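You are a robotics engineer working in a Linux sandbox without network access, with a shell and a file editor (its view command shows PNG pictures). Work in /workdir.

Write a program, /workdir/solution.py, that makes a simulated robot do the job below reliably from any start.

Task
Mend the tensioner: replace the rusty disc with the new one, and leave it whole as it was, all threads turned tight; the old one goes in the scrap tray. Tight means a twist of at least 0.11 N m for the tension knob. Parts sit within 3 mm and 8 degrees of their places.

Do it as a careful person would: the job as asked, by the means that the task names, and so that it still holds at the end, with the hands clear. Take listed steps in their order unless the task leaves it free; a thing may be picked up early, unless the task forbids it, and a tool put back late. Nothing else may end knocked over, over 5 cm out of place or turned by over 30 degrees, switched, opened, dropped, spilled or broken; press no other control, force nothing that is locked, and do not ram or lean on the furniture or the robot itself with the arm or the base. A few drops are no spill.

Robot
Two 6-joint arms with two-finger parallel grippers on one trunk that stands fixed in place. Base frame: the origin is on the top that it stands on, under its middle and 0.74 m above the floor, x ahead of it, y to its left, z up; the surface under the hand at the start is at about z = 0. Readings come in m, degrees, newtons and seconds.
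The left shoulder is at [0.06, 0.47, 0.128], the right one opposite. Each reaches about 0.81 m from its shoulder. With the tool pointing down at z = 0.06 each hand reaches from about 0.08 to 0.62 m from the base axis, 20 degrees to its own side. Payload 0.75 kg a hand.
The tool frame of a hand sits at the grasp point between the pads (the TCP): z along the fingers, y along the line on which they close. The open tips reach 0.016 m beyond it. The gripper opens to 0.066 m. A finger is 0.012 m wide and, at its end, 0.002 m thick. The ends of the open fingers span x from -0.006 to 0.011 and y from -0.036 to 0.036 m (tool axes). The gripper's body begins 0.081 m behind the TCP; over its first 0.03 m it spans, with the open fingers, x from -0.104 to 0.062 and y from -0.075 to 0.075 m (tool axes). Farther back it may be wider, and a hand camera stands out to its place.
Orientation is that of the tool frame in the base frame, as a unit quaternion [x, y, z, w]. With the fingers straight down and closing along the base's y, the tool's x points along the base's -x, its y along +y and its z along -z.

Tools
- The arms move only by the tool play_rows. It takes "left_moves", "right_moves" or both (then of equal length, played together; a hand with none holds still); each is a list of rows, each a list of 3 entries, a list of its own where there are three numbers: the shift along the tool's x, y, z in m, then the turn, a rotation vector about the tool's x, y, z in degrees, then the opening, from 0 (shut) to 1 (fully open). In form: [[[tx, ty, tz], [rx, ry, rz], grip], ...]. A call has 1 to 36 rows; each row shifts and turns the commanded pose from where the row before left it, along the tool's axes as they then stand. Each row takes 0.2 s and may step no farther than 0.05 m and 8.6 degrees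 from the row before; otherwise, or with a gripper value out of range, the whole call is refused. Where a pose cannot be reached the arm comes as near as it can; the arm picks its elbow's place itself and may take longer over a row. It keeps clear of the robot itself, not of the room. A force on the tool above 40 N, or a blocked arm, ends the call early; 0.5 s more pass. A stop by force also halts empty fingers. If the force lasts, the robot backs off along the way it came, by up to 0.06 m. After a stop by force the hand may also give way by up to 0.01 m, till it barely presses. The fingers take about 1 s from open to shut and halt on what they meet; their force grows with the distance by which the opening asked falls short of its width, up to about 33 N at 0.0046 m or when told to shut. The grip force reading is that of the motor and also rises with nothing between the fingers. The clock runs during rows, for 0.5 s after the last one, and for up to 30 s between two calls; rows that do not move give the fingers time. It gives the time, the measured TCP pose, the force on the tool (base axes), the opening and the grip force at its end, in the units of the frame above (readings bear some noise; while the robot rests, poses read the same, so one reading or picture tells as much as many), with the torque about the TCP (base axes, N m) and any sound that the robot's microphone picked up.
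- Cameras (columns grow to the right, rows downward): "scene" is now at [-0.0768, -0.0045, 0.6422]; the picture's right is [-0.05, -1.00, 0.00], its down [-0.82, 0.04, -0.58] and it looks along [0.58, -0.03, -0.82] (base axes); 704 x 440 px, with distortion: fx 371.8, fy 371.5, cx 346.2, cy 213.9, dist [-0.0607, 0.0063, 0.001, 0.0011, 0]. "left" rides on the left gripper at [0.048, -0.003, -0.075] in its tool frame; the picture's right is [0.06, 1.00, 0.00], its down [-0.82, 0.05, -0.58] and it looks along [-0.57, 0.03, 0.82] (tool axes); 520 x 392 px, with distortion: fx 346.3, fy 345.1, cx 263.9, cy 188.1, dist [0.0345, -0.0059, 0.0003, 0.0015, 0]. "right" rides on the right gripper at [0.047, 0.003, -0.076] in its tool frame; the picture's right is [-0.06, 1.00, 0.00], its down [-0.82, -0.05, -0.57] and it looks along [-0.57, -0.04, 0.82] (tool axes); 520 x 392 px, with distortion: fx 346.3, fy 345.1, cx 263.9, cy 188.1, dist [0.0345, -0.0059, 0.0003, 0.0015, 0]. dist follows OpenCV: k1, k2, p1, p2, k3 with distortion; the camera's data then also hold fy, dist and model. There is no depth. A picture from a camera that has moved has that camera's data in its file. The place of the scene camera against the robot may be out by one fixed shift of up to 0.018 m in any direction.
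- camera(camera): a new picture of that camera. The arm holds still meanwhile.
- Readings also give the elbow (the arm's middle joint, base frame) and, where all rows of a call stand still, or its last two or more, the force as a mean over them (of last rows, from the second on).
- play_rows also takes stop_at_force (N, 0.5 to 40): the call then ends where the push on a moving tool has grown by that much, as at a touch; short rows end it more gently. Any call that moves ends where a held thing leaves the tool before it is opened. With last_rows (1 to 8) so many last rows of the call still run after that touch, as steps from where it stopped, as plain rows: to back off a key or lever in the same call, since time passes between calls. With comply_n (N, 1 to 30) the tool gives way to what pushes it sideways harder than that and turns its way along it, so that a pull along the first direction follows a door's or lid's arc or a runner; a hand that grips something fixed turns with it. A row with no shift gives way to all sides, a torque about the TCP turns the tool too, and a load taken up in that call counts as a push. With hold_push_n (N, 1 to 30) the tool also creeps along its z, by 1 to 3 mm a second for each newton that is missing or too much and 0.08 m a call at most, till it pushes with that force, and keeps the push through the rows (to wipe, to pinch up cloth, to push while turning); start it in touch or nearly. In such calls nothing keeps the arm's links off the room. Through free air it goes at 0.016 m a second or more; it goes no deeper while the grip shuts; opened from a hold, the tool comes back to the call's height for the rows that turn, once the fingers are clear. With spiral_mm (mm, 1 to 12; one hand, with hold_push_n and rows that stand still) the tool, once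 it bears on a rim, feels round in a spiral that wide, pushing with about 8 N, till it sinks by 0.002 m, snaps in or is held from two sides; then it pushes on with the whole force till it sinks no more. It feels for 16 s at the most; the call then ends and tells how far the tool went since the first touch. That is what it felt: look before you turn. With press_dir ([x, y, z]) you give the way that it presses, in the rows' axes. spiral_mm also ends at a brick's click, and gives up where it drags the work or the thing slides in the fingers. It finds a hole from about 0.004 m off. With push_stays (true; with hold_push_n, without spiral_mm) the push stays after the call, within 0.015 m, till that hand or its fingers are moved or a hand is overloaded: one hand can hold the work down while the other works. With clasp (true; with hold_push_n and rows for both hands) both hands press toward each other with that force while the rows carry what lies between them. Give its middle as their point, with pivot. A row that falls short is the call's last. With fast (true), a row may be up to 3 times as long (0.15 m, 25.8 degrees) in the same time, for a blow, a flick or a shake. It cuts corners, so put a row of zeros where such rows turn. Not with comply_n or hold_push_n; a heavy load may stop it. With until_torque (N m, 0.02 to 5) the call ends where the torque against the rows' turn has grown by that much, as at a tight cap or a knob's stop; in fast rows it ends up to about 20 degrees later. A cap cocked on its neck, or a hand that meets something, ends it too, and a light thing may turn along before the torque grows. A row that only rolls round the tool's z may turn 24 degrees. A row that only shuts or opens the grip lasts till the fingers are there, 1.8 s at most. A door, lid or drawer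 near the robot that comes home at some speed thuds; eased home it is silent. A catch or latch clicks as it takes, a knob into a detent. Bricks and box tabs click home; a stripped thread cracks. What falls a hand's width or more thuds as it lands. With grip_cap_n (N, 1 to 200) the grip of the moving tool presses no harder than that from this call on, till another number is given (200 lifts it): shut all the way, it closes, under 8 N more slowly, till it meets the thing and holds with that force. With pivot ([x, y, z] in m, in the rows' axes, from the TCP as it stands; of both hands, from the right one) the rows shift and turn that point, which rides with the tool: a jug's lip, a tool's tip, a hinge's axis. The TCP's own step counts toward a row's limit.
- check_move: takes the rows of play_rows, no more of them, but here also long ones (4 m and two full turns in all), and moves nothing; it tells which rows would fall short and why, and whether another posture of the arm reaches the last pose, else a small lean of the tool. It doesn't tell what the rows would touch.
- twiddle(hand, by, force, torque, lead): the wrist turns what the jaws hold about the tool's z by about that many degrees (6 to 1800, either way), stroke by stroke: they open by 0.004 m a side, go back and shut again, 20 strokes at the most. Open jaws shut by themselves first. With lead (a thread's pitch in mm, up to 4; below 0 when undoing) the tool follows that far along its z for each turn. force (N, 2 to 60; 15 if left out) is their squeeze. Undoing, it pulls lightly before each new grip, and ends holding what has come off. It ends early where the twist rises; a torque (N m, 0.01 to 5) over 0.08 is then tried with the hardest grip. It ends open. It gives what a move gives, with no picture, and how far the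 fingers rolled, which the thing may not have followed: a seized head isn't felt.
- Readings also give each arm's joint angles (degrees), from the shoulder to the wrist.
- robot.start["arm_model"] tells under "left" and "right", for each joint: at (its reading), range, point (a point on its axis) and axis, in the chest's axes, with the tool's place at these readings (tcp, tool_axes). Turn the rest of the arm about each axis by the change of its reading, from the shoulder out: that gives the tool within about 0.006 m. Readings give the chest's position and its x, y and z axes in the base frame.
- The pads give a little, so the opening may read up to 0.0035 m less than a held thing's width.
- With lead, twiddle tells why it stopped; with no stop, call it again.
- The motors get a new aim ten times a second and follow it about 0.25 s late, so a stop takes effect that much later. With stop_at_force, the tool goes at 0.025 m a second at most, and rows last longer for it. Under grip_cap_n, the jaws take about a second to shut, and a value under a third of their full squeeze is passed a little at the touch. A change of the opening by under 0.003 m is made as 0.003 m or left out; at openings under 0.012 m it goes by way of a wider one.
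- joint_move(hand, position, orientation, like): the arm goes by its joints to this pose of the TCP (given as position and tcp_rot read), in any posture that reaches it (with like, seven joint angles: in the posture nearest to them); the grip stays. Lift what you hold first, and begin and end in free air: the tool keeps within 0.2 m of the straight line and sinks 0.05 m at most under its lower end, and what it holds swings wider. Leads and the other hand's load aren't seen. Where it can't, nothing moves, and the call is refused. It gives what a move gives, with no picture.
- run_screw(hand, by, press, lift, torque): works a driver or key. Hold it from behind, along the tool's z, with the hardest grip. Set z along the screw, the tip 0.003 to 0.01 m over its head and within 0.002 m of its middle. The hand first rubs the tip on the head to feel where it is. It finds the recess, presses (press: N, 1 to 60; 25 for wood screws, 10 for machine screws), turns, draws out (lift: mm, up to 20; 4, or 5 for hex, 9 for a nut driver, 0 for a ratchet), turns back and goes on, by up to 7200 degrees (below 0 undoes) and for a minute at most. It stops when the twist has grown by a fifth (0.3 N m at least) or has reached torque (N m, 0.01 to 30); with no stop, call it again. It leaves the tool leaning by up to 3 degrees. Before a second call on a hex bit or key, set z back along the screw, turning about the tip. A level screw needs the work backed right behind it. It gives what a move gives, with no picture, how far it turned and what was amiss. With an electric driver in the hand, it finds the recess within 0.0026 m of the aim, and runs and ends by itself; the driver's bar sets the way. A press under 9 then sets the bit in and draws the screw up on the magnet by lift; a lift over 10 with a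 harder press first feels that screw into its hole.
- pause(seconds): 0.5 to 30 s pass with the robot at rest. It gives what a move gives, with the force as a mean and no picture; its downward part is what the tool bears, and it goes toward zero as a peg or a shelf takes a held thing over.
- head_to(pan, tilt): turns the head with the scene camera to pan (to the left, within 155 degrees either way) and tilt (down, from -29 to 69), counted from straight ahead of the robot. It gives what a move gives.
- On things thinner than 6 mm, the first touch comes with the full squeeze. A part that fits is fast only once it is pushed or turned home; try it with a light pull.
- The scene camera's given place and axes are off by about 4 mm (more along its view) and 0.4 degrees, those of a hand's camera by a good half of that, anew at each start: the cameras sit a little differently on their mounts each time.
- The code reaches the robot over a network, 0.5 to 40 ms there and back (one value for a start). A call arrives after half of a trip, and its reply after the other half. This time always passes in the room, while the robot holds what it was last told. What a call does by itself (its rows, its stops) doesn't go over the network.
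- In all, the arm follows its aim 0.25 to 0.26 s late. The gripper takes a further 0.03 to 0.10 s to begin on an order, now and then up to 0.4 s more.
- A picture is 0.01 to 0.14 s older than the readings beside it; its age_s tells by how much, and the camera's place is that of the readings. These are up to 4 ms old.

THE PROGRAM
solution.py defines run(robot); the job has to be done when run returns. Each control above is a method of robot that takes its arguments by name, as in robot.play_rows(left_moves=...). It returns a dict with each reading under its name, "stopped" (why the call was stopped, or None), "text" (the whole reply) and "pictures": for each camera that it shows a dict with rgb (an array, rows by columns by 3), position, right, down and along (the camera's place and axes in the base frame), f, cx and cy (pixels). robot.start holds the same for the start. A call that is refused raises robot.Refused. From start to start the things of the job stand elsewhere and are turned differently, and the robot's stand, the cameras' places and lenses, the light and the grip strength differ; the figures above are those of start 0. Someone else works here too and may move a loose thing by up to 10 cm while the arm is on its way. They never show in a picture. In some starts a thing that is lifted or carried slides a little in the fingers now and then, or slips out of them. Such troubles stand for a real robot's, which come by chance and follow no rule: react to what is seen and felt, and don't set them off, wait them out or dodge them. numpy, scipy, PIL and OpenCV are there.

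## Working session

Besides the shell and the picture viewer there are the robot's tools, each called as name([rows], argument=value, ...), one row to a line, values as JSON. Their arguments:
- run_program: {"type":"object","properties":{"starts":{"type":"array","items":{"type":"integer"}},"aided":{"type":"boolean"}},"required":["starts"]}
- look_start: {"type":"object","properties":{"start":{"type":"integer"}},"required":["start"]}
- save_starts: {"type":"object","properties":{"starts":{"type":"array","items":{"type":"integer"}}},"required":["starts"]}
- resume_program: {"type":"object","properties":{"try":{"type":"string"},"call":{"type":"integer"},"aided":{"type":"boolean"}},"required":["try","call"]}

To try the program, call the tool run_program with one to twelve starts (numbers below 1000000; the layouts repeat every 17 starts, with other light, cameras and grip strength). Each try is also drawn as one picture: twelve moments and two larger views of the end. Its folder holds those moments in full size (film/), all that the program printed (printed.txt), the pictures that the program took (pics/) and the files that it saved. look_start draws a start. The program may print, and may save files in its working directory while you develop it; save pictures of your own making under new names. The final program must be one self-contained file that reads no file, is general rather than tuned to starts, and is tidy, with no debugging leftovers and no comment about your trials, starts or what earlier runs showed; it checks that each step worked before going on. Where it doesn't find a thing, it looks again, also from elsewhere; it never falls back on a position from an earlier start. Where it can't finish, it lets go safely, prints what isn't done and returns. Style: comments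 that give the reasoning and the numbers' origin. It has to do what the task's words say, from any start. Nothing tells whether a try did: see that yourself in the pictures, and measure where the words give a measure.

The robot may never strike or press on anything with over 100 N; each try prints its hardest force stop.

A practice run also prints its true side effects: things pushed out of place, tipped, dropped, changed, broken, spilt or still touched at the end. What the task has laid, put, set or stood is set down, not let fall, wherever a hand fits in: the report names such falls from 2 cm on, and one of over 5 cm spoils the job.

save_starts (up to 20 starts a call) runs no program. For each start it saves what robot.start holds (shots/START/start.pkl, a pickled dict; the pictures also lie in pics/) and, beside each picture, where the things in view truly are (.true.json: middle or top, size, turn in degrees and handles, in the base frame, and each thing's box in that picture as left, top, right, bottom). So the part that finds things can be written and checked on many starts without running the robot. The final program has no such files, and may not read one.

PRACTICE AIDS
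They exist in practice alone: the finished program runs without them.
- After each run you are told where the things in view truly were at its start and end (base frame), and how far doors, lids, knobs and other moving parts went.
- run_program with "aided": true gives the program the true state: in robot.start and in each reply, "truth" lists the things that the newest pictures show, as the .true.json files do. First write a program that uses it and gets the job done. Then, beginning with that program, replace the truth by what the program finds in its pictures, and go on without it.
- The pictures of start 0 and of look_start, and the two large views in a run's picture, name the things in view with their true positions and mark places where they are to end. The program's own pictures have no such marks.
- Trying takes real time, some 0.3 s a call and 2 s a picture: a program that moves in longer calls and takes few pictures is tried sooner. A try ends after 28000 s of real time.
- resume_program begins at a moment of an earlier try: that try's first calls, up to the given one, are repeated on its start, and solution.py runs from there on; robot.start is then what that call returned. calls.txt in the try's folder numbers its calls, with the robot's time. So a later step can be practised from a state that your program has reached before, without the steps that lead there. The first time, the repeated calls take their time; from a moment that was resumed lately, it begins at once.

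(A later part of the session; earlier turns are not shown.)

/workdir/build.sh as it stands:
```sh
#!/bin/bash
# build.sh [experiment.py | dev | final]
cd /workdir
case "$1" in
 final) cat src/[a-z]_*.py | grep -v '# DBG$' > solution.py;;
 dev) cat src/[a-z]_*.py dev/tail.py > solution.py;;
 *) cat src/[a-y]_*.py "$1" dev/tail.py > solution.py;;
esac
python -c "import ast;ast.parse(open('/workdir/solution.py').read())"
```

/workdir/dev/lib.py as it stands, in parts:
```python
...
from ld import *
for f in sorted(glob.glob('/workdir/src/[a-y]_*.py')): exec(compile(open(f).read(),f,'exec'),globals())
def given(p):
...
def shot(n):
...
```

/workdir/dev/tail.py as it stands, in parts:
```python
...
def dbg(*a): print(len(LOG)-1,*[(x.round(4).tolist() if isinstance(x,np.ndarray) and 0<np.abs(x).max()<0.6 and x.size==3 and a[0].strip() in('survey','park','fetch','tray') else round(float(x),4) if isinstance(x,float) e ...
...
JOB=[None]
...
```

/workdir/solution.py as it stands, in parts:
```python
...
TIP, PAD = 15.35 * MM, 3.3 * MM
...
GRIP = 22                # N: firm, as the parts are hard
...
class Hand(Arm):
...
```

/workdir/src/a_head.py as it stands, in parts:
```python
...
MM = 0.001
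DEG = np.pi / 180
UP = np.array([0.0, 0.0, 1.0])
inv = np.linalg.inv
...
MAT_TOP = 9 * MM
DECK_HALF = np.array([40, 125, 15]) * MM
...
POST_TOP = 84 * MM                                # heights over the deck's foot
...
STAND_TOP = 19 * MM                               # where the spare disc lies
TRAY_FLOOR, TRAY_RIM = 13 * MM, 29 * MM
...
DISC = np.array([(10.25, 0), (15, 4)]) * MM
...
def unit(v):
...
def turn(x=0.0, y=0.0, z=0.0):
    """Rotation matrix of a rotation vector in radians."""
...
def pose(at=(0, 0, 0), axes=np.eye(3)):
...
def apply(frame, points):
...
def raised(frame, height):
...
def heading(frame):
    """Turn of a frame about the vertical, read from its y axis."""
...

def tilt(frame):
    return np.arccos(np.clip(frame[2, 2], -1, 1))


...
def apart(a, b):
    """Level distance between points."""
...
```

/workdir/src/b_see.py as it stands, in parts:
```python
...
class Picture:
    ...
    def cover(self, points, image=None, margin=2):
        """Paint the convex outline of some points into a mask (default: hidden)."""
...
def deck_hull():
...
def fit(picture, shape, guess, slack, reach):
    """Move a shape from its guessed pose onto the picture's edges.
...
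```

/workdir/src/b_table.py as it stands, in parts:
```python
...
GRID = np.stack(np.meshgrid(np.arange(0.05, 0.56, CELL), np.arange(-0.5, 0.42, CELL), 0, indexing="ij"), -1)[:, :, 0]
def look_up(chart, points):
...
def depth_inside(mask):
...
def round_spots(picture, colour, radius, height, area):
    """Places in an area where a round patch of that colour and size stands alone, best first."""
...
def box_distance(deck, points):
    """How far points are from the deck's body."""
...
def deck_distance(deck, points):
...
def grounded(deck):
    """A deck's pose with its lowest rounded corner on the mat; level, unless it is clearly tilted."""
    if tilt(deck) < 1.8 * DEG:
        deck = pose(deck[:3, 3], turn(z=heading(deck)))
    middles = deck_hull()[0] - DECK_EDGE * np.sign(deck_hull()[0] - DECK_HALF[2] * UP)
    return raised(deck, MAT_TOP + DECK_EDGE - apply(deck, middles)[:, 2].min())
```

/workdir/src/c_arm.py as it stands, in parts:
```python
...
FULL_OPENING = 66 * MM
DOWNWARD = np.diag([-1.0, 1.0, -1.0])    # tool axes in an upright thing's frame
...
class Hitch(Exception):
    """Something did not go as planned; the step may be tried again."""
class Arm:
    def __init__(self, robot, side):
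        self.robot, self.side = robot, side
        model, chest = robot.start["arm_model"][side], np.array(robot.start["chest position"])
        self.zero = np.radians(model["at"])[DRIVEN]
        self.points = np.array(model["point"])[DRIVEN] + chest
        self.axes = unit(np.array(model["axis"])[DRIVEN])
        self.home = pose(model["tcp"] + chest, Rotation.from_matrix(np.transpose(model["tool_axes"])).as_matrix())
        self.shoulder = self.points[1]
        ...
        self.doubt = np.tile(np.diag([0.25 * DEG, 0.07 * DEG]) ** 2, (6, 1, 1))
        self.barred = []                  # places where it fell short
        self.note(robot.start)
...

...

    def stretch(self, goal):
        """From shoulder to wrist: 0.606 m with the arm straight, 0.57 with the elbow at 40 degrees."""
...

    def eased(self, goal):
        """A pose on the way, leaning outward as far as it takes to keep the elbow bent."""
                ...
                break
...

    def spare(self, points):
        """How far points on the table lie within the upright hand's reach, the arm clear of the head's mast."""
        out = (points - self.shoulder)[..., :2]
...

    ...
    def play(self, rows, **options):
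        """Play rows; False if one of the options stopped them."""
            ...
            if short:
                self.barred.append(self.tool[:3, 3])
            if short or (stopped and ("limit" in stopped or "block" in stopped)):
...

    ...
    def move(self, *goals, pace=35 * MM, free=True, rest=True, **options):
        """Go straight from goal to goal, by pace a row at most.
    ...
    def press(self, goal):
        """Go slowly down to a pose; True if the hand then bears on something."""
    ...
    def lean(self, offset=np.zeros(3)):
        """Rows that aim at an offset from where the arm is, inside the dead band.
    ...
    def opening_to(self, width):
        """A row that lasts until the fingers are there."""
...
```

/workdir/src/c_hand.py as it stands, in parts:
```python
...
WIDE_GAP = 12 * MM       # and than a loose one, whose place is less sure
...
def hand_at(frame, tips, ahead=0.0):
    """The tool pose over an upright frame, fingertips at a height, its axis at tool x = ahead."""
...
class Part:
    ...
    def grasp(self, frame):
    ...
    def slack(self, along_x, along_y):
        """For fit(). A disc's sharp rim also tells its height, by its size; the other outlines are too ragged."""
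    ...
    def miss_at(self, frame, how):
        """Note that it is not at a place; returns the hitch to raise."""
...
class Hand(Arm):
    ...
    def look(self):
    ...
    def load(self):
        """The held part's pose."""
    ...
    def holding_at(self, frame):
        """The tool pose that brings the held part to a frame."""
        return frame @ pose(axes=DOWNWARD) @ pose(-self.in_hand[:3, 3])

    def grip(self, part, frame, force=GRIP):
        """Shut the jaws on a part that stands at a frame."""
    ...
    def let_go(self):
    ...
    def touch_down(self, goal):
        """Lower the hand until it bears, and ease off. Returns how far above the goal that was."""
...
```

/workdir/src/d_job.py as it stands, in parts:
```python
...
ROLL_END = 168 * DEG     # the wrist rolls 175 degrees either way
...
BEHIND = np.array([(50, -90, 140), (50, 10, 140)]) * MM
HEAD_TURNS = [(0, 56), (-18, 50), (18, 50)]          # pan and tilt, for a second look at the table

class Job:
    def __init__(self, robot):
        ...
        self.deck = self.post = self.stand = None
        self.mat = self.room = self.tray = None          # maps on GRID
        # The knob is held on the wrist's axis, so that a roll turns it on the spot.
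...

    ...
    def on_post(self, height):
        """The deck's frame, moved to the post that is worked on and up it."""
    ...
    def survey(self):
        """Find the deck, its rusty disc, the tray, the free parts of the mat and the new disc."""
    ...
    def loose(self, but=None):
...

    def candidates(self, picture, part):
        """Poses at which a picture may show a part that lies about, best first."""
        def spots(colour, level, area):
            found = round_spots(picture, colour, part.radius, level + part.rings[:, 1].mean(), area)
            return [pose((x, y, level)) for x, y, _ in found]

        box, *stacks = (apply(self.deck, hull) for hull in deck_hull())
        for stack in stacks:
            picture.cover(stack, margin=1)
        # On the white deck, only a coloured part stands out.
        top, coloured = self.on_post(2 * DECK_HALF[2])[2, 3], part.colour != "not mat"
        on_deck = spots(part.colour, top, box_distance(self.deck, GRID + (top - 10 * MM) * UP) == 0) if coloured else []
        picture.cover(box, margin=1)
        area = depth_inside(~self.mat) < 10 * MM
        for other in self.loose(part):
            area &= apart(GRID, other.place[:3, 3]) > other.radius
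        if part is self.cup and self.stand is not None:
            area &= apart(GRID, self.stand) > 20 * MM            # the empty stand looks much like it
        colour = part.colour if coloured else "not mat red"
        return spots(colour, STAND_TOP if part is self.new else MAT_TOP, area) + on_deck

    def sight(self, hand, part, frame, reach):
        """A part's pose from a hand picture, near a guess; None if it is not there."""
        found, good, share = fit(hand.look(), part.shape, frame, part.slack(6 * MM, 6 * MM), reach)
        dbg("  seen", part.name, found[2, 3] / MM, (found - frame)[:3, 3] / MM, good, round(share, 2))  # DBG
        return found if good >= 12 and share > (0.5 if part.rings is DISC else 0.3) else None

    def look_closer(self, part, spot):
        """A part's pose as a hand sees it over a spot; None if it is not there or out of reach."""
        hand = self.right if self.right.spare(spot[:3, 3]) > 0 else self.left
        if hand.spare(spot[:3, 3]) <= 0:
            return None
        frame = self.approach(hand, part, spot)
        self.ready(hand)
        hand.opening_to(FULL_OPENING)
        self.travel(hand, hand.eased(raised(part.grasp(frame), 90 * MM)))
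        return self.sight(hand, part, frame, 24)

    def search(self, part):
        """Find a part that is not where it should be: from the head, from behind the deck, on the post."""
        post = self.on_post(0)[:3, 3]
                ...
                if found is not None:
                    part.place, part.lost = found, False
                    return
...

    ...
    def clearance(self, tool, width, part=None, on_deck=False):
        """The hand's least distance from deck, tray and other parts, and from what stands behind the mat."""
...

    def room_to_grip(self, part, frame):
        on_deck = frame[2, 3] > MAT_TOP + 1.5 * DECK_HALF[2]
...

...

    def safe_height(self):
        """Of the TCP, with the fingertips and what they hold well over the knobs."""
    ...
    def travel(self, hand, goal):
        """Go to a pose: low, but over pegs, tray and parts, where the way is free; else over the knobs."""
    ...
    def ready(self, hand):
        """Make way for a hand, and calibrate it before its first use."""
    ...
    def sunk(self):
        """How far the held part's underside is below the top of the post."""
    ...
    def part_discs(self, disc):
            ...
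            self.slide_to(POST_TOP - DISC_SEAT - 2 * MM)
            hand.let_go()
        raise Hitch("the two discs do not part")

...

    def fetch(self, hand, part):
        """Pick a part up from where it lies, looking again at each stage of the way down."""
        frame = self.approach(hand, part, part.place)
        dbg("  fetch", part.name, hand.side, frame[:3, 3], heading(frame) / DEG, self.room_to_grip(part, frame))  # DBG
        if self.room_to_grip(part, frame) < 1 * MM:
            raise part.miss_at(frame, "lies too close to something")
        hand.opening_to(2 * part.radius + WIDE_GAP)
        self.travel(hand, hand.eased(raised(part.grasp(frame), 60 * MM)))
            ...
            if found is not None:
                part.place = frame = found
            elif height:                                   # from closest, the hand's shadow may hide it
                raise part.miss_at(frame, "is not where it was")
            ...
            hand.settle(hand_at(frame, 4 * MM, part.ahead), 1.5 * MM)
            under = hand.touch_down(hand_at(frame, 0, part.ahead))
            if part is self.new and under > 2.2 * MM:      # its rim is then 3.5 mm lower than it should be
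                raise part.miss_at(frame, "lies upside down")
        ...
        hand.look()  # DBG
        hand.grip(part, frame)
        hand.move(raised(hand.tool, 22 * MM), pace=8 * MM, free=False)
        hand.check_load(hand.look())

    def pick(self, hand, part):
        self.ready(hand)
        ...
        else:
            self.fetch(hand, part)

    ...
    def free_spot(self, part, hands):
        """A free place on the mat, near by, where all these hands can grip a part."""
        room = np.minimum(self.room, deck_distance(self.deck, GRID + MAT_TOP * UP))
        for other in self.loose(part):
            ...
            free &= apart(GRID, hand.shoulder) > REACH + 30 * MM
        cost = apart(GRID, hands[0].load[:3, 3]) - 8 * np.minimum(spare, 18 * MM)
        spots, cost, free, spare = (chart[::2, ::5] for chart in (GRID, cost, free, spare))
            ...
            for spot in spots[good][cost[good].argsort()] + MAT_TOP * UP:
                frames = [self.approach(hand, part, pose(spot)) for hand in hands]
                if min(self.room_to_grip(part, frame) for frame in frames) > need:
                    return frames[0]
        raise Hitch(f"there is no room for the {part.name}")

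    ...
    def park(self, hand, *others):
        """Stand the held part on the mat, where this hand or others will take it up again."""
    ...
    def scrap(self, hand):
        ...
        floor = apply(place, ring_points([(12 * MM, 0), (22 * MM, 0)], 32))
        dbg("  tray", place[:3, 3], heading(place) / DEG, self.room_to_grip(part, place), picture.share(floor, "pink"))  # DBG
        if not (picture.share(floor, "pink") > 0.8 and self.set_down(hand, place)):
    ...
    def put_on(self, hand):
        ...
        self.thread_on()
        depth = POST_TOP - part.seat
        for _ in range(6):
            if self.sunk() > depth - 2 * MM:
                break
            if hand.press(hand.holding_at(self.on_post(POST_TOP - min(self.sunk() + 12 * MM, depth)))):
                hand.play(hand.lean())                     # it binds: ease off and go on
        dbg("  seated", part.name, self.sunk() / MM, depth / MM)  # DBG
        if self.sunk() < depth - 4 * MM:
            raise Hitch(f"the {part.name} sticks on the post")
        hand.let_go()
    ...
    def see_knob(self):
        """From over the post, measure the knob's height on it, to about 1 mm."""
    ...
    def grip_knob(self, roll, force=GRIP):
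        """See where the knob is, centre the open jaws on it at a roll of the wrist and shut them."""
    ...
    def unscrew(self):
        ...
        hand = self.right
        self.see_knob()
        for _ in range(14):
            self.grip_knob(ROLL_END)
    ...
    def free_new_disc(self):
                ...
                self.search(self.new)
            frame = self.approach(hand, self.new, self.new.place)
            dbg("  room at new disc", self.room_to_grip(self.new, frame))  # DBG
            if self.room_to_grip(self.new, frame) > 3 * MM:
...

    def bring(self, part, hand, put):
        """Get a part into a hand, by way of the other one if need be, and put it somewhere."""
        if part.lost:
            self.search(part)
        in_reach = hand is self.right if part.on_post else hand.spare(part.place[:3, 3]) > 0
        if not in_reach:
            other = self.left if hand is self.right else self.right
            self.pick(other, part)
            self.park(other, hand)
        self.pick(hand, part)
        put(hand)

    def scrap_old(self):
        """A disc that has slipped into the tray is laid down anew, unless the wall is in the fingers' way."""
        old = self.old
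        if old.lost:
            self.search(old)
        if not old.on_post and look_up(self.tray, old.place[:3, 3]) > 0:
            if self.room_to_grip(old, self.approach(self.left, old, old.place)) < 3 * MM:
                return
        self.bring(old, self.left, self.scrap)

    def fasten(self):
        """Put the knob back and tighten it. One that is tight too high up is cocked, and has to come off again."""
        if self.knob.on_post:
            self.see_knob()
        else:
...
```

```bash
cd /workdir; cp -r src old/src_v3; python - <<'EOF'
import re
def sub(p,old,new,n=1):
    s=open(p).read(); assert s.count(old)>=1,(p,old); assert n!=1 or s.count(old)==1,(p,old,s.count(old)); open(p,'w').write(s.replace(old,new))
def between(p,a,b,new):
    s=open(p).read(); i=s.index(a); j=s.index(b,i); open(p,'w').write(s[:i]+new+s[j:])
A,C,H,D='src/a_head.py','src/c_arm.py','src/c_hand.py','src/d_job.py'
sub(A,'''def tilt(frame):''','''def upright(frame):
    return pose(frame[:3, 3], turn(z=heading(frame)))


def tilt(frame):''')
sub('src/b_table.py',"deck = pose(deck[:3, 3], turn(z=heading(deck)))","deck = upright(deck)")
between(C,"    def stretch(self, goal):","    def eased(",'''    def wrist(self, tool):
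        return apply(tool @ inv(self.home), self.points[4])

    def stretch(self, goal):
        """From shoulder to wrist: 0.606 m with the arm straight, 0.57 with the elbow at 40 degrees."""
        return np.linalg.norm(self.wrist(goal) - self.shoulder)

''')
sub(C,'"""How far points on the table lie within the upright hand\'s reach, the arm clear of the head\'s mast."""','"""How far places for the wrist lie within reach, with the arm clear of the head\'s mast."""')
sub(C,"self.barred.append(self.tool[:3, 3])","self.barred.append(self.wrist(self.tool))")
sub(C,"self.barred = []                  # places where it fell short","self.barred = []                  # the wrist's places where it fell short")
sub(H,"return frame @ pose(axes=DOWNWARD) @ pose(-self.in_hand[:3, 3])","return frame @ inv(self.in_hand)")

sub(D,'''HEAD_TURNS =''','''YAWS = np.array([0, 30, -30, 60, -60, 88, -88]) * DEG    # of the hand against the deck, in the order of liking
LEANS = np.array([0, 10, -10, 20, -20]) * DEG            # about the line on which the jaws close
HEAD_TURNS =''')
between(D,"    def candidates(self","    def search(self",'''    def candidates(self, picture, part):
        """Poses at which a picture may show a part that lies about, best first."""
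        def spots(colour, level, area):
            found = round_spots(picture, colour, part.radius, level + part.rings[:, 1].mean(), area)
            return [pose((*spot[:2], level if look_up(self.mat, spot) else 0)) for spot in found]

        box, *stacks = (apply(self.deck, hull) for hull in deck_hull())
        for stack in stacks:
            picture.cover(stack, margin=1)
        # On the white deck and on the table beside the mat, only a coloured part stands out.
        top, coloured = self.on_post(2 * DECK_HALF[2])[2, 3], part.colour != "not mat"
        on_deck = spots(part.colour, top, box_distance(self.deck, GRID + (top - 10 * MM) * UP) == 0) if coloured else []
        picture.cover(box, margin=1)
        area = depth_inside(~self.mat) < (90 if coloured else 10) * MM
        for other in self.loose(part):
            area &= apart(GRID, other.place[:3, 3]) > other.radius
        if part is self.cup and self.stand is not None:
            area &= apart(GRID, self.stand) > 20 * MM            # the empty stand looks much like it
        colour = part.colour if coloured else "not mat red"
        return spots(colour, STAND_TOP if part is self.new else MAT_TOP, area) + on_deck

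    def sight(self, hand, part, frame, reach):
        """A frame, moved to where a hand's picture shows a part near it; None if that is not there."""
        found, good, share = fit(hand.look(), part.shape, upright(frame), part.slack(6 * MM, 6 * MM), reach)
        dbg("  seen", part.name, found[2, 3] / MM, (found - frame)[:3, 3] / MM, good, round(share, 2))  # DBG
        seen = good >= 12 and share > (0.5 if part.rings is DISC else 0.3)
        return pose(found[:3, 3], frame[:3, :3]) if seen else None

    def look_closer(self, part, spot):
        """A part's pose as a hand sees it over a spot; None if it is not there or cannot be got at."""
        hand = self.nearest(part, spot)
        if hand is None:
            return None
        frame = self.approach(hand, part, spot, LEANS)
        self.ready(hand)
        hand.opening_to(FULL_OPENING)
        self.travel(hand, hand.eased(raised(part.grasp(frame), 90 * MM)))
        return self.sight(hand, part, frame, 24)

''')
sub(D,"part.place, part.lost = found, False","part.place, part.lost = upright(found), False")
between(D,"    def room_to_grip(","    def safe_height(",'''    def room(self, hand, part, frame):
        """The less of a hand's clearance and its reach to spare, with a part at a frame between its jaws."""
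        tool = hand.holding_at(frame) if hand.held is part else part.grasp(frame)
        on_deck = frame[2, 3] > MAT_TOP + 1.5 * DECK_HALF[2]
        return min(self.clearance(tool, 2 * part.radius + WIDE_GAP, part, on_deck), hand.spare(hand.wrist(tool)))

    def approach(self, hand, part, place, leans=LEANS[:1]):
        """A frame at a part's place, turned so that a hand has room there; it leans no more than it must."""
        x, y, _ = place[:3, 3] - hand.shoulder
        frames = [pose(place[:3, 3], turn(z=yaw) @ turn(y=lean)) for lean in leans
                  for yaw in heading(self.deck) + YAWS if abs(np.arctan2(y, x) - yaw) < ROLL_END - 5 * DEG]
        return max(frames, key=lambda frame: round(min(self.room(hand, part, frame), (5 if tilt(frame) > DEG else 12)
                                                       * MM) - tilt(frame) / DEG * 0.1 * MM, 5))

    def best_room(self, hand, part, place, leans=LEANS[:1]):
        return self.room(hand, part, self.approach(hand, part, place, leans))

    def nearest(self, part, place, first=None):
        """A hand that can grip a part at a place, if need be leaning; None if neither can."""
        hands = sorted(self.hands, key=lambda hand: hand is not first)
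        rooms = [min(self.best_room(hand, part, place, LEANS), 4 * MM) for hand in hands]
        return hands[np.argmax(rooms)] if max(rooms) > 0.5 * MM else None

''')
s=open(D).read(); s=s.replace("self.room = ","self.free = ").replace("self.mat = self.room =","self.mat = self.free =").replace("np.minimum(self.room,","np.minimum(self.free,"); open(D,'w').write(s)
between(D,"        frame = self.approach(hand, part, part.place)\n        dbg(\"  fetch\"","        hand.opening_to(2 * part.radius + WIDE_GAP)",'''        frame = self.approach(hand, part, part.place, LEANS)
        dbg("  fetch", part.name, hand.side, frame[:3, 3], heading(frame) / DEG, tilt(frame) / DEG, self.room(hand, part, frame))  # DBG
''')
sub(D,"                part.place = frame = found\n","                frame, part.place = found, upright(found)\n")
sub(D,'''            under = hand.touch_down(hand_at(frame, 0, part.ahead))
''','''            under = hand.touch_down(raised(hand_at(frame, 0, part.ahead), 5 * MM * np.sin(tilt(frame))))
''')
sub(D,'''        hand.grip(part, frame)
        hand.move(raised(hand.tool, 22 * MM)''','''        hand.grip(part, frame)
        hand.in_hand = hand.in_hand @ inv(frame) @ upright(frame)
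        hand.move(raised(hand.tool, 22 * MM)''')
sub(D,'''                frames = [self.approach(hand, part, pose(spot)) for hand in hands]
                if min(self.room_to_grip(part, frame) for frame in frames) > need:
                    return frames[0]
''','''                if all(self.best_room(hand, part, pose(spot)) > min(need, reach) for hand in hands):
                    return self.approach(hands[0], part, pose(spot))
''')
sub(D,"self.room_to_grip(part, place), picture","self.room(hand, part, place), picture")
between(D,"        depth = POST_TOP - part.seat\n","        hand.let_go()\n        hand.move(hand_at(self.on_post(POST_TOP), 24 * MM)",'''        depth = POST_TOP - part.seat
        for _ in range(5):
            if self.sunk() < depth - 12 * MM and hand.press(hand.holding_at(self.on_post(POST_TOP - self.sunk() - 12 * MM))):
                hand.play(hand.lean())                     # it binds: ease off and go on
        above = hand.touch_down(hand.holding_at(self.on_post(part.seat)))
        dbg("  seated", part.name, self.sunk() / MM, depth / MM)  # DBG
        if above > 3 * MM:
            raise Hitch(f"the {part.name} sticks on the post")
''')
between(D,"            frame = self.approach(hand, self.new, self.new.place)\n","            self.see_knob()\n            self.grip_knob(None)",'''            dbg("  room at new disc", self.best_room(hand, self.new, self.new.place))  # DBG
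            frame = self.approach(hand, self.new, self.new.place)
            if self.clearance(self.new.grasp(frame), 2 * self.new.radius + WIDE_GAP, self.new) > 3 * MM:
                return
            away = -np.sign(apply(inv(self.deck), frame[:3, 3])[1]) * unit(self.deck[:3, 1] * [1, 1, 0])
''')
between(D,"    def bring(self","    def fasten(",'''    def bring(self, part, hand, put):
        """Get a part into a hand and put it somewhere.

        If that hand cannot grip it upright, the part is first stood where it can.
        """
        if part.lost:
            self.search(part)
        if not (hand is self.right if part.on_post else self.best_room(hand, part, part.place) > 2 * MM):
            helper = self.right if part.on_post else self.nearest(part, part.place, hand)
            if helper is None:
                raise part.miss_at(part.place, "cannot be got at")
            self.pick(helper, part)
            self.park(helper, hand)
        self.pick(hand, part)
        put(hand)

    def scrap_old(self):
        """A disc that has slipped into the tray is laid down anew, unless the wall is in the fingers' way."""
        old = self.old
        if old.lost:
            self.search(old)
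        in_tray = not old.on_post and look_up(self.tray, old.place[:3, 3]) > 0
        if not in_tray or self.best_room(self.left, old, old.place) > 2 * MM:
            self.bring(old, self.left, self.scrap)

''')
EOF
grep -n "room_to_grip\|self\.room\b\|self.free" src/d_job.py | cut -c1-140
```

```text
28:        self.mat = self.free = self.tray = None          # maps on GRID
112:        self.free = depth_inside(green | (depth_inside(self.mat) < 8 * MM))      # from things on the mat
218:        return max(frames, key=lambda frame: round(min(self.room(hand, part, frame), (5 if tilt(frame) > DEG else 12)
222:        return self.room(hand, part, self.approach(hand, part, place, leans))
325:        dbg("  fetch", part.name, hand.side, frame[:3, 3], heading(frame) / DEG, tilt(frame) / DEG, self.room(hand, part, frame))  # DBG
363:        room = np.minimum(self.free, deck_distance(self.deck, GRID + MAT_TOP * UP))
396:        place = self.free_spot(part, (hand, *others))
401:            self.free = np.minimum(self.free, apart(GRID, place[:3, 3]))
419:        dbg("  tray", place[:3, 3], heading(place) / DEG, self.room(hand, part, place), picture.share(floor, "pink"))  # DBG
658:            ("free the new disc", self.free_new_disc),
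```

```bash
cd /workdir; cat > dev/ed.py <<'EOF'
def sub(p,old,new,n=1):
    s=open(p).read(); assert s.count(old)>=1,(p,old); assert n!=1 or s.count(old)==1,(p,old,s.count(old)); open(p,'w').write(s.replace(old,new))
def between(p,a,b,new):
    s=open(p).read(); i=s.index(a); j=s.index(b,i); open(p,'w').write(s[:i]+new+s[j:])
A,B,T,C,H,D,Z=['/workdir/src/'+n for n in ('a_head.py','b_see.py','b_table.py','c_arm.py','c_hand.py','d_job.py','z_run.py')]
EOF
PYTHONPATH=dev python - <<'EOF'
from ed import *
between(D,"    def approach(","    def nearest(",'''    def approach(self, hand, part, place, leans=(0,)):
        """A frame at a part's place, turned so that a hand has room there; it leans no more than it must."""
        x, y, _ = place[:3, 3] - hand.shoulder
        options = []
        for lean, yaw in itertools.product(leans, heading(self.deck) + YAWS):
            if abs(np.arctan2(y, x) - yaw) < ROLL_END - 5 * DEG:
                frame = pose(place[:3, 3], turn(z=yaw) @ turn(y=lean))
                room = self.room(hand, part, frame)
                options.append(((min(room, 5 * MM), -abs(lean), min(room, 12 * MM)), frame))
        return max(options, key=lambda option: option[0])[1]

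    def best_room(self, hand, part, place, leans=(0,)):
        return self.room(hand, part, self.approach(hand, part, place, leans))

''')
sub(D,"    def fetch(self, hand, part):","    def fetch(self, hand, part, leans):")
sub(D,"frame = self.approach(hand, part, part.place, LEANS)\n        dbg","frame = self.approach(hand, part, part.place, leans)\n        dbg")
sub(D,"    def pick(self, hand, part):","    def pick(self, hand, part, leans=(0,)):")
sub(D,"self.fetch(hand, part)","self.fetch(hand, part, leans)")
sub(D,"self.pick(helper, part)","self.pick(helper, part, LEANS)")
between(D,"        cost = apart(GRID, hands[0].load","        raise Hitch(f\"there is no room",'''        # Reach to spare and mat all round are worth a longer way: the part may be pushed aside.
        cost = apart(GRID, hands[0].load[:3, 3]) - 8 * np.minimum(spare, 18 * MM)
        cost -= np.minimum(np.minimum(spare, depth_inside(self.mat)), 100 * MM)
        spots, cost, free, spare = (chart[::2, ::5] for chart in (GRID, cost, free, spare))
        # The hands disagree by some millimetres, so reach comes first. Then room:
        # right over the knobs the gripper's body has just 6 mm.
        for reach, need in np.array([(10, 10), (10, 5), (3, 3)]) * MM:
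            good = free & (spare > reach)
            for spot in spots[good][cost[good].argsort()] + MAT_TOP * UP:
                if all(self.best_room(hand, part, pose(spot)) > need for hand in hands):
                    return self.approach(hands[0], part, pose(spot))
''')
EOF
cat > /tmp/t1.py <<'EOF'
import sys; sys.path.insert(0,'/workdir/dev')
from idf import *
dbg=lambda *a:None
import lib; lib.dbg=dbg
class FR:
    def __init__(s,st): s.start=st
    def camera(s,camera): return s.start
for n in range(17):
    st,tr=shot(n); t=time.time(); job=Job(FR(st)); job.withdraw=lambda h:None
    job.calibrate=lambda h:(np.zeros(3),np.array([0,0,1,0.])); job.survey()
    h=job.right
    out=[f"{n} deck {job.deck[:2,3].round(3)} tilt {tilt(job.deck)/DEG:.1f} new room {job.best_room(h,job.new,job.new.place)/MM:.0f}"]
    for part,hands in ((job.knob,(h,)),(job.cup,(h,)),(job.old,job.hands)):
        h.read=part.grasp(job.on_post(0.1)); h.in_hand=inv(h.read)@job.on_post(0.1); part.on_post=False; h.held=part
        try: f=job.free_spot(part,hands); part.place=f; out.append(f"{part.name[:3]} {heading(f)/DEG:.0f}"+f" @{f[:2,3].round(3)} r{min(job.best_room(x,part,f) for x in hands)/MM:.0f} s{min(x.spare(f[:3,3]) for x in hands)/MM:.0f} m{look_up(depth_inside(job.mat),f[:3,3])/MM:.0f}")
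        except Hitch as e: out.append(str(e))
    room=np.minimum(job.tray,deck_distance(job.deck,GRID+TRAY_RIM*UP)-8*MM); tp=GRID[room>room.max()-2*MM].mean(0)+TRAY_FLOOR*UP; out.append(f"tray room {job.best_room(job.left,job.old,pose(tp))/MM:.0f} t {time.time()-t:.1f}")
    print(' | '.join(out))
EOF
./build.sh dev; python /tmp/t1.py
```

```text
0 deck [ 0.322 -0.048] tilt 0.0 new room 15 | kno 0 @[ 0.254 -0.1  ] r10 s93 m74 | spr 0 @[ 0.254 -0.15 ] r11 s117 m76 | rus 88 @[ 0.222 -0.01 ] r11 s29 m42 | tray room 16 t 1.1
1 deck [ 0.268 -0.095] tilt 0.0 new room 14 | kno 88 @[ 0.354 -0.11 ] r10 s100 m92 | spr 0 @[ 0.202 -0.13 ] r11 s62 m64 | rus 0 @[0.202 0.   ] r6 s15 m70 | tray room 15 t 0.7
2 deck [ 0.256 -0.081] tilt 0.0 new room 15 | kno 88 @[ 0.346 -0.1  ] r10 s97 m88 | spr 88 @[ 0.342 -0.16 ] r11 s146 m92 | rus -88 @[0.354 0.   ] r9 s10 m80 | tray room 16 t 0.6
3 deck [ 0.319 -0.035] tilt 0.0 new room 64 | kno -1 @[ 0.25 -0.1 ] r10 s90 m74 | spr 87 @[ 0.282 -0.19 ] r11 s161 m108 | rus 87 @[ 0.218 -0.04 ] r10 s18 m42 | tray room 14 t 0.9
4 deck [ 0.225 -0.029] tilt 0.0 new room 20 | kno -88 @[ 0.31 -0.09] r10 s110 m102 | spr 88 @[ 0.318 -0.14 ] r11 s146 m94 | rus -88 @[0.326 0.   ] r12 s25 m84 | tray room 15 t 0.6
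5 deck [ 0.202 -0.034] tilt 5.5 new room 36 | kno -63 @[ 0.246 -0.21 ] r11 s145 m123 | spr -91 @[ 0.298 -0.15 ] r10 s151 m73 | rus -91 @[0.306 0.01 ] r8 s26 m70 | tray room 4 t 1.8
6 deck [ 0.271 -0.044] tilt 0.0 new room 13 | kno 0 @[ 0.202 -0.11 ] r10 s52 m66 | spr 88 @[ 0.37 -0.11] r13 s90 m76 | rus 0 @[0.202 0.   ] r6 s15 m64 | tray room 16 t 0.6
7 deck [ 0.272 -0.096] tilt 8.4 new room 2 | kno -85 @[ 0.186 -0.13 ] r10 s49 m34 | spr -85 @[ 0.19 -0.18] r10 s84 m38 | there is no room for the rusty disc | tray room 15 t 2.4
8 deck [ 0.32  -0.035] tilt 4.5 new room 68 | kno -60 @[ 0.382 -0.2  ] r11 s145 m124 | spr 88 @[ 0.418 -0.12 ] r11 s64 m88 | rus 88 @[ 0.214 -0.03 ] r13 s18 m18 | tray room 13 t 2.0
9 deck [ 0.259 -0.087] tilt 0.0 new room 16 | kno -0 @[ 0.19 -0.18] r10 s84 m90 | spr 88 @[ 0.346 -0.1  ] r11 s97 m71 | rus -0 @[0.194 0.   ] r6 s9 m76 | tray room 15 t 0.6
10 deck [ 0.222 -0.042] tilt 0.0 new room 31 | kno -88 @[ 0.306 -0.11 ] r10 s129 m92 | spr 88 @[ 0.222 -0.2  ] r11 s121 m134 | rus -88 @[0.314 0.   ] r7 s31 m84 | tray room 15 t 0.9
11 deck [ 0.22  -0.026] tilt 0.0 new room 45 | kno 88 @[ 0.306 -0.09 ] r10 s112 m84 | spr 88 @[ 0.222 -0.19 ] r11 s114 m142 | rus 88 @[ 0.31 -0.01] r6 s24 m80 | tray room 15 t 0.9
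12 deck [ 0.326 -0.042] tilt 0.0 new room 42 | kno -0 @[ 0.258 -0.1  ] r10 s97 m94 | spr -0 @[ 0.258 -0.15 ] r11 s120 m100 | rus 88 @[ 0.226 -0.02 ] r10 s30 m54 | tray room 15 t 1.0
13 deck [ 0.301 -0.085] tilt 4.1 new room 74 | kno 87 @[ 0.398 -0.18 ] r10 s120 m82 | spr 87 @[ 0.402 -0.11 ] r11 s68 m80 | rus 87 @[0.202 0.   ] r10 s15 m24 | tray room 12 t 1.8
14 deck [ 0.208 -0.044] tilt 0.0 new room 27 | kno 88 @[ 0.294 -0.11 ] r10 s128 m108 | spr 88 @[ 0.298 -0.16 ] r11 s156 m104 | rus 88 @[0.31 0.  ] r13 s33 m92 | tray room 14 t 0.6
15 deck [ 0.26  -0.093] tilt 0.0 new room 11 | kno 88 @[ 0.346 -0.11 ] r10 s105 m96 | spr 0 @[ 0.194 -0.14 ] r11 s61 m58 | rus -60 @[0.218 0.06 ] r6 s12 m86 | tray room 15 t 0.6
16 deck [ 0.317 -0.074] tilt 0.0 new room 21 | kno -88 @[ 0.402 -0.16 ] r10 s103 m98 | spr 0 @[ 0.25 -0.1 ] r11 s90 m61 | rus 88 @[ 0.218 -0.02 ] r11 s23 m34 | tray room 15 t 1.0
```

```bash
cd /workdir; cat > dev/drop.py <<'EOF'
# practice only: let parts fall at random moments of a carry
_RNG=[None]; _DUE=[None]; _N={}
def _arm(hand):
    if _RNG[0] is None: _RNG[0]=np.random.default_rng(int(hand.robot.start['pictures']['scene']['rgb'].sum())%100000)
    name=hand.held.name
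    _DUE[0]=hand.reply['time']+_RNG[0].uniform(1.5,11) if _RNG[0].random()<DROP_P.get(name,0) and _N.get(name,0)<2 else None
_grip=Hand.grip
def grip(self,part,frame,force=GRIP):
    _DUE[0]=None; _grip(self,part,frame,force)
    if not (part.name=='knob' and part.on_post): _arm(self)
Hand.grip=grip
_fast=Job.is_fast
def is_fast(self):
    f=_fast(self)
    if not f: _arm(self.right)
    return f
Job.is_fast=is_fast
_play=Hand.play
def play(self,rows,**o):
    if self.held and _DUE[0] and not o and self.reply['time']+0.2*len(rows)>_DUE[0]:
        k=max(int((_DUE[0]-self.reply['time'])/0.2),0); _DUE[0]=None; part=self.held; _N[part.name]=_N.get(part.name,0)+1
        for sh,rv,g in reversed(rows[k+4:]): self.aim=self.aim@inv(pose(sh,turn(*np.radians(rv))))
        wide=(2*part.radius+4*MM)/FULL_OPENING
        rows=rows[:k]+[[a,b,wide] for a,b,_ in rows[k:k+4]]+[[[0,0,0],[0,0,0],wide]]*2+[[[0,0,0],[0,0,0],0]]*2
        try: return _play(self,rows)
        finally: dbg('DROP',part.name,self.side,'at',(self.tool[:3,3]-TIP*UP).round(3).tolist(),'post',JOB[0].on_post(0)[:2,3].round(3).tolist())
    return _play(self,rows,**o)
Hand.play=play
EOF
./build.sh dev; cat dev/drop.py >> solution.py; sed -i 's/^    dbg(.=== step/    dbg("=== step"/; ' /dev/null; echo "
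DROP_P={'knob':0.5,'spring cup':0.25,'rusty disc':0.5,'new disc':0.6}" >> solution.py; tail -c 300 dev/tail.py; python -c "import ast;ast.parse(open('/workdir/solution.py').read())"; grep -n "return False# practice" solution.py
```

```text
decompress(base64.b64decode(RESUME[1])),job.robot) if RESUME else job; return JOB[0]
def skip(job,number):
    if RESUME and number<RESUME[0]: return True
    dbg('=== step',number,max(h.reply['time'] for h in job.hands)); open(f'state{number}.z','wb').write(zlib.compress(state(job))); return Falsesed: couldn't edit /dev/null: not a regular file
```

```bash
cd /workdir; echo >> dev/tail.py; cat > build.sh <<'EOF'
#!/bin/bash
# build.sh [experiment.py | dev [extra.py ...] | final]
cd /workdir
case "$1" in
 final) python dev/final.py;;
 dev) shift; cat src/[a-z]_*.py dev/tail.py "$@" > solution.py;;
 *) cat src/[a-y]_*.py "$1" dev/tail.py > solution.py;;
esac
python -c "import ast;ast.parse(open('/workdir/solution.py').read())"
EOF
cat > dev/final.py <<'EOF'
import glob
parts=[''.join(l for l in open(f) if not l.rstrip().endswith('# DBG')).strip('\n') for f in sorted(glob.glob('/workdir/src/[a-z]_*.py'))]
open('/workdir/solution.py','w').write('\n\n\n'.join(parts)+'\n')
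EOF
echo "DROP_P={'knob':0.5,'spring cup':0.25,'rusty disc':0.5,'new disc':0.6}" >> dev/drop.py; ./build.sh dev dev/drop.py; grep -n -B2 "practice only" solution.py | cut -c1-100
```

```text
1553-    dbg('=== step',number,max(h.reply['time'] for h in job.hands)); open(f'state{number}.z','wb
1554-
1555:# practice only: let parts fall at random moments of a carry
```

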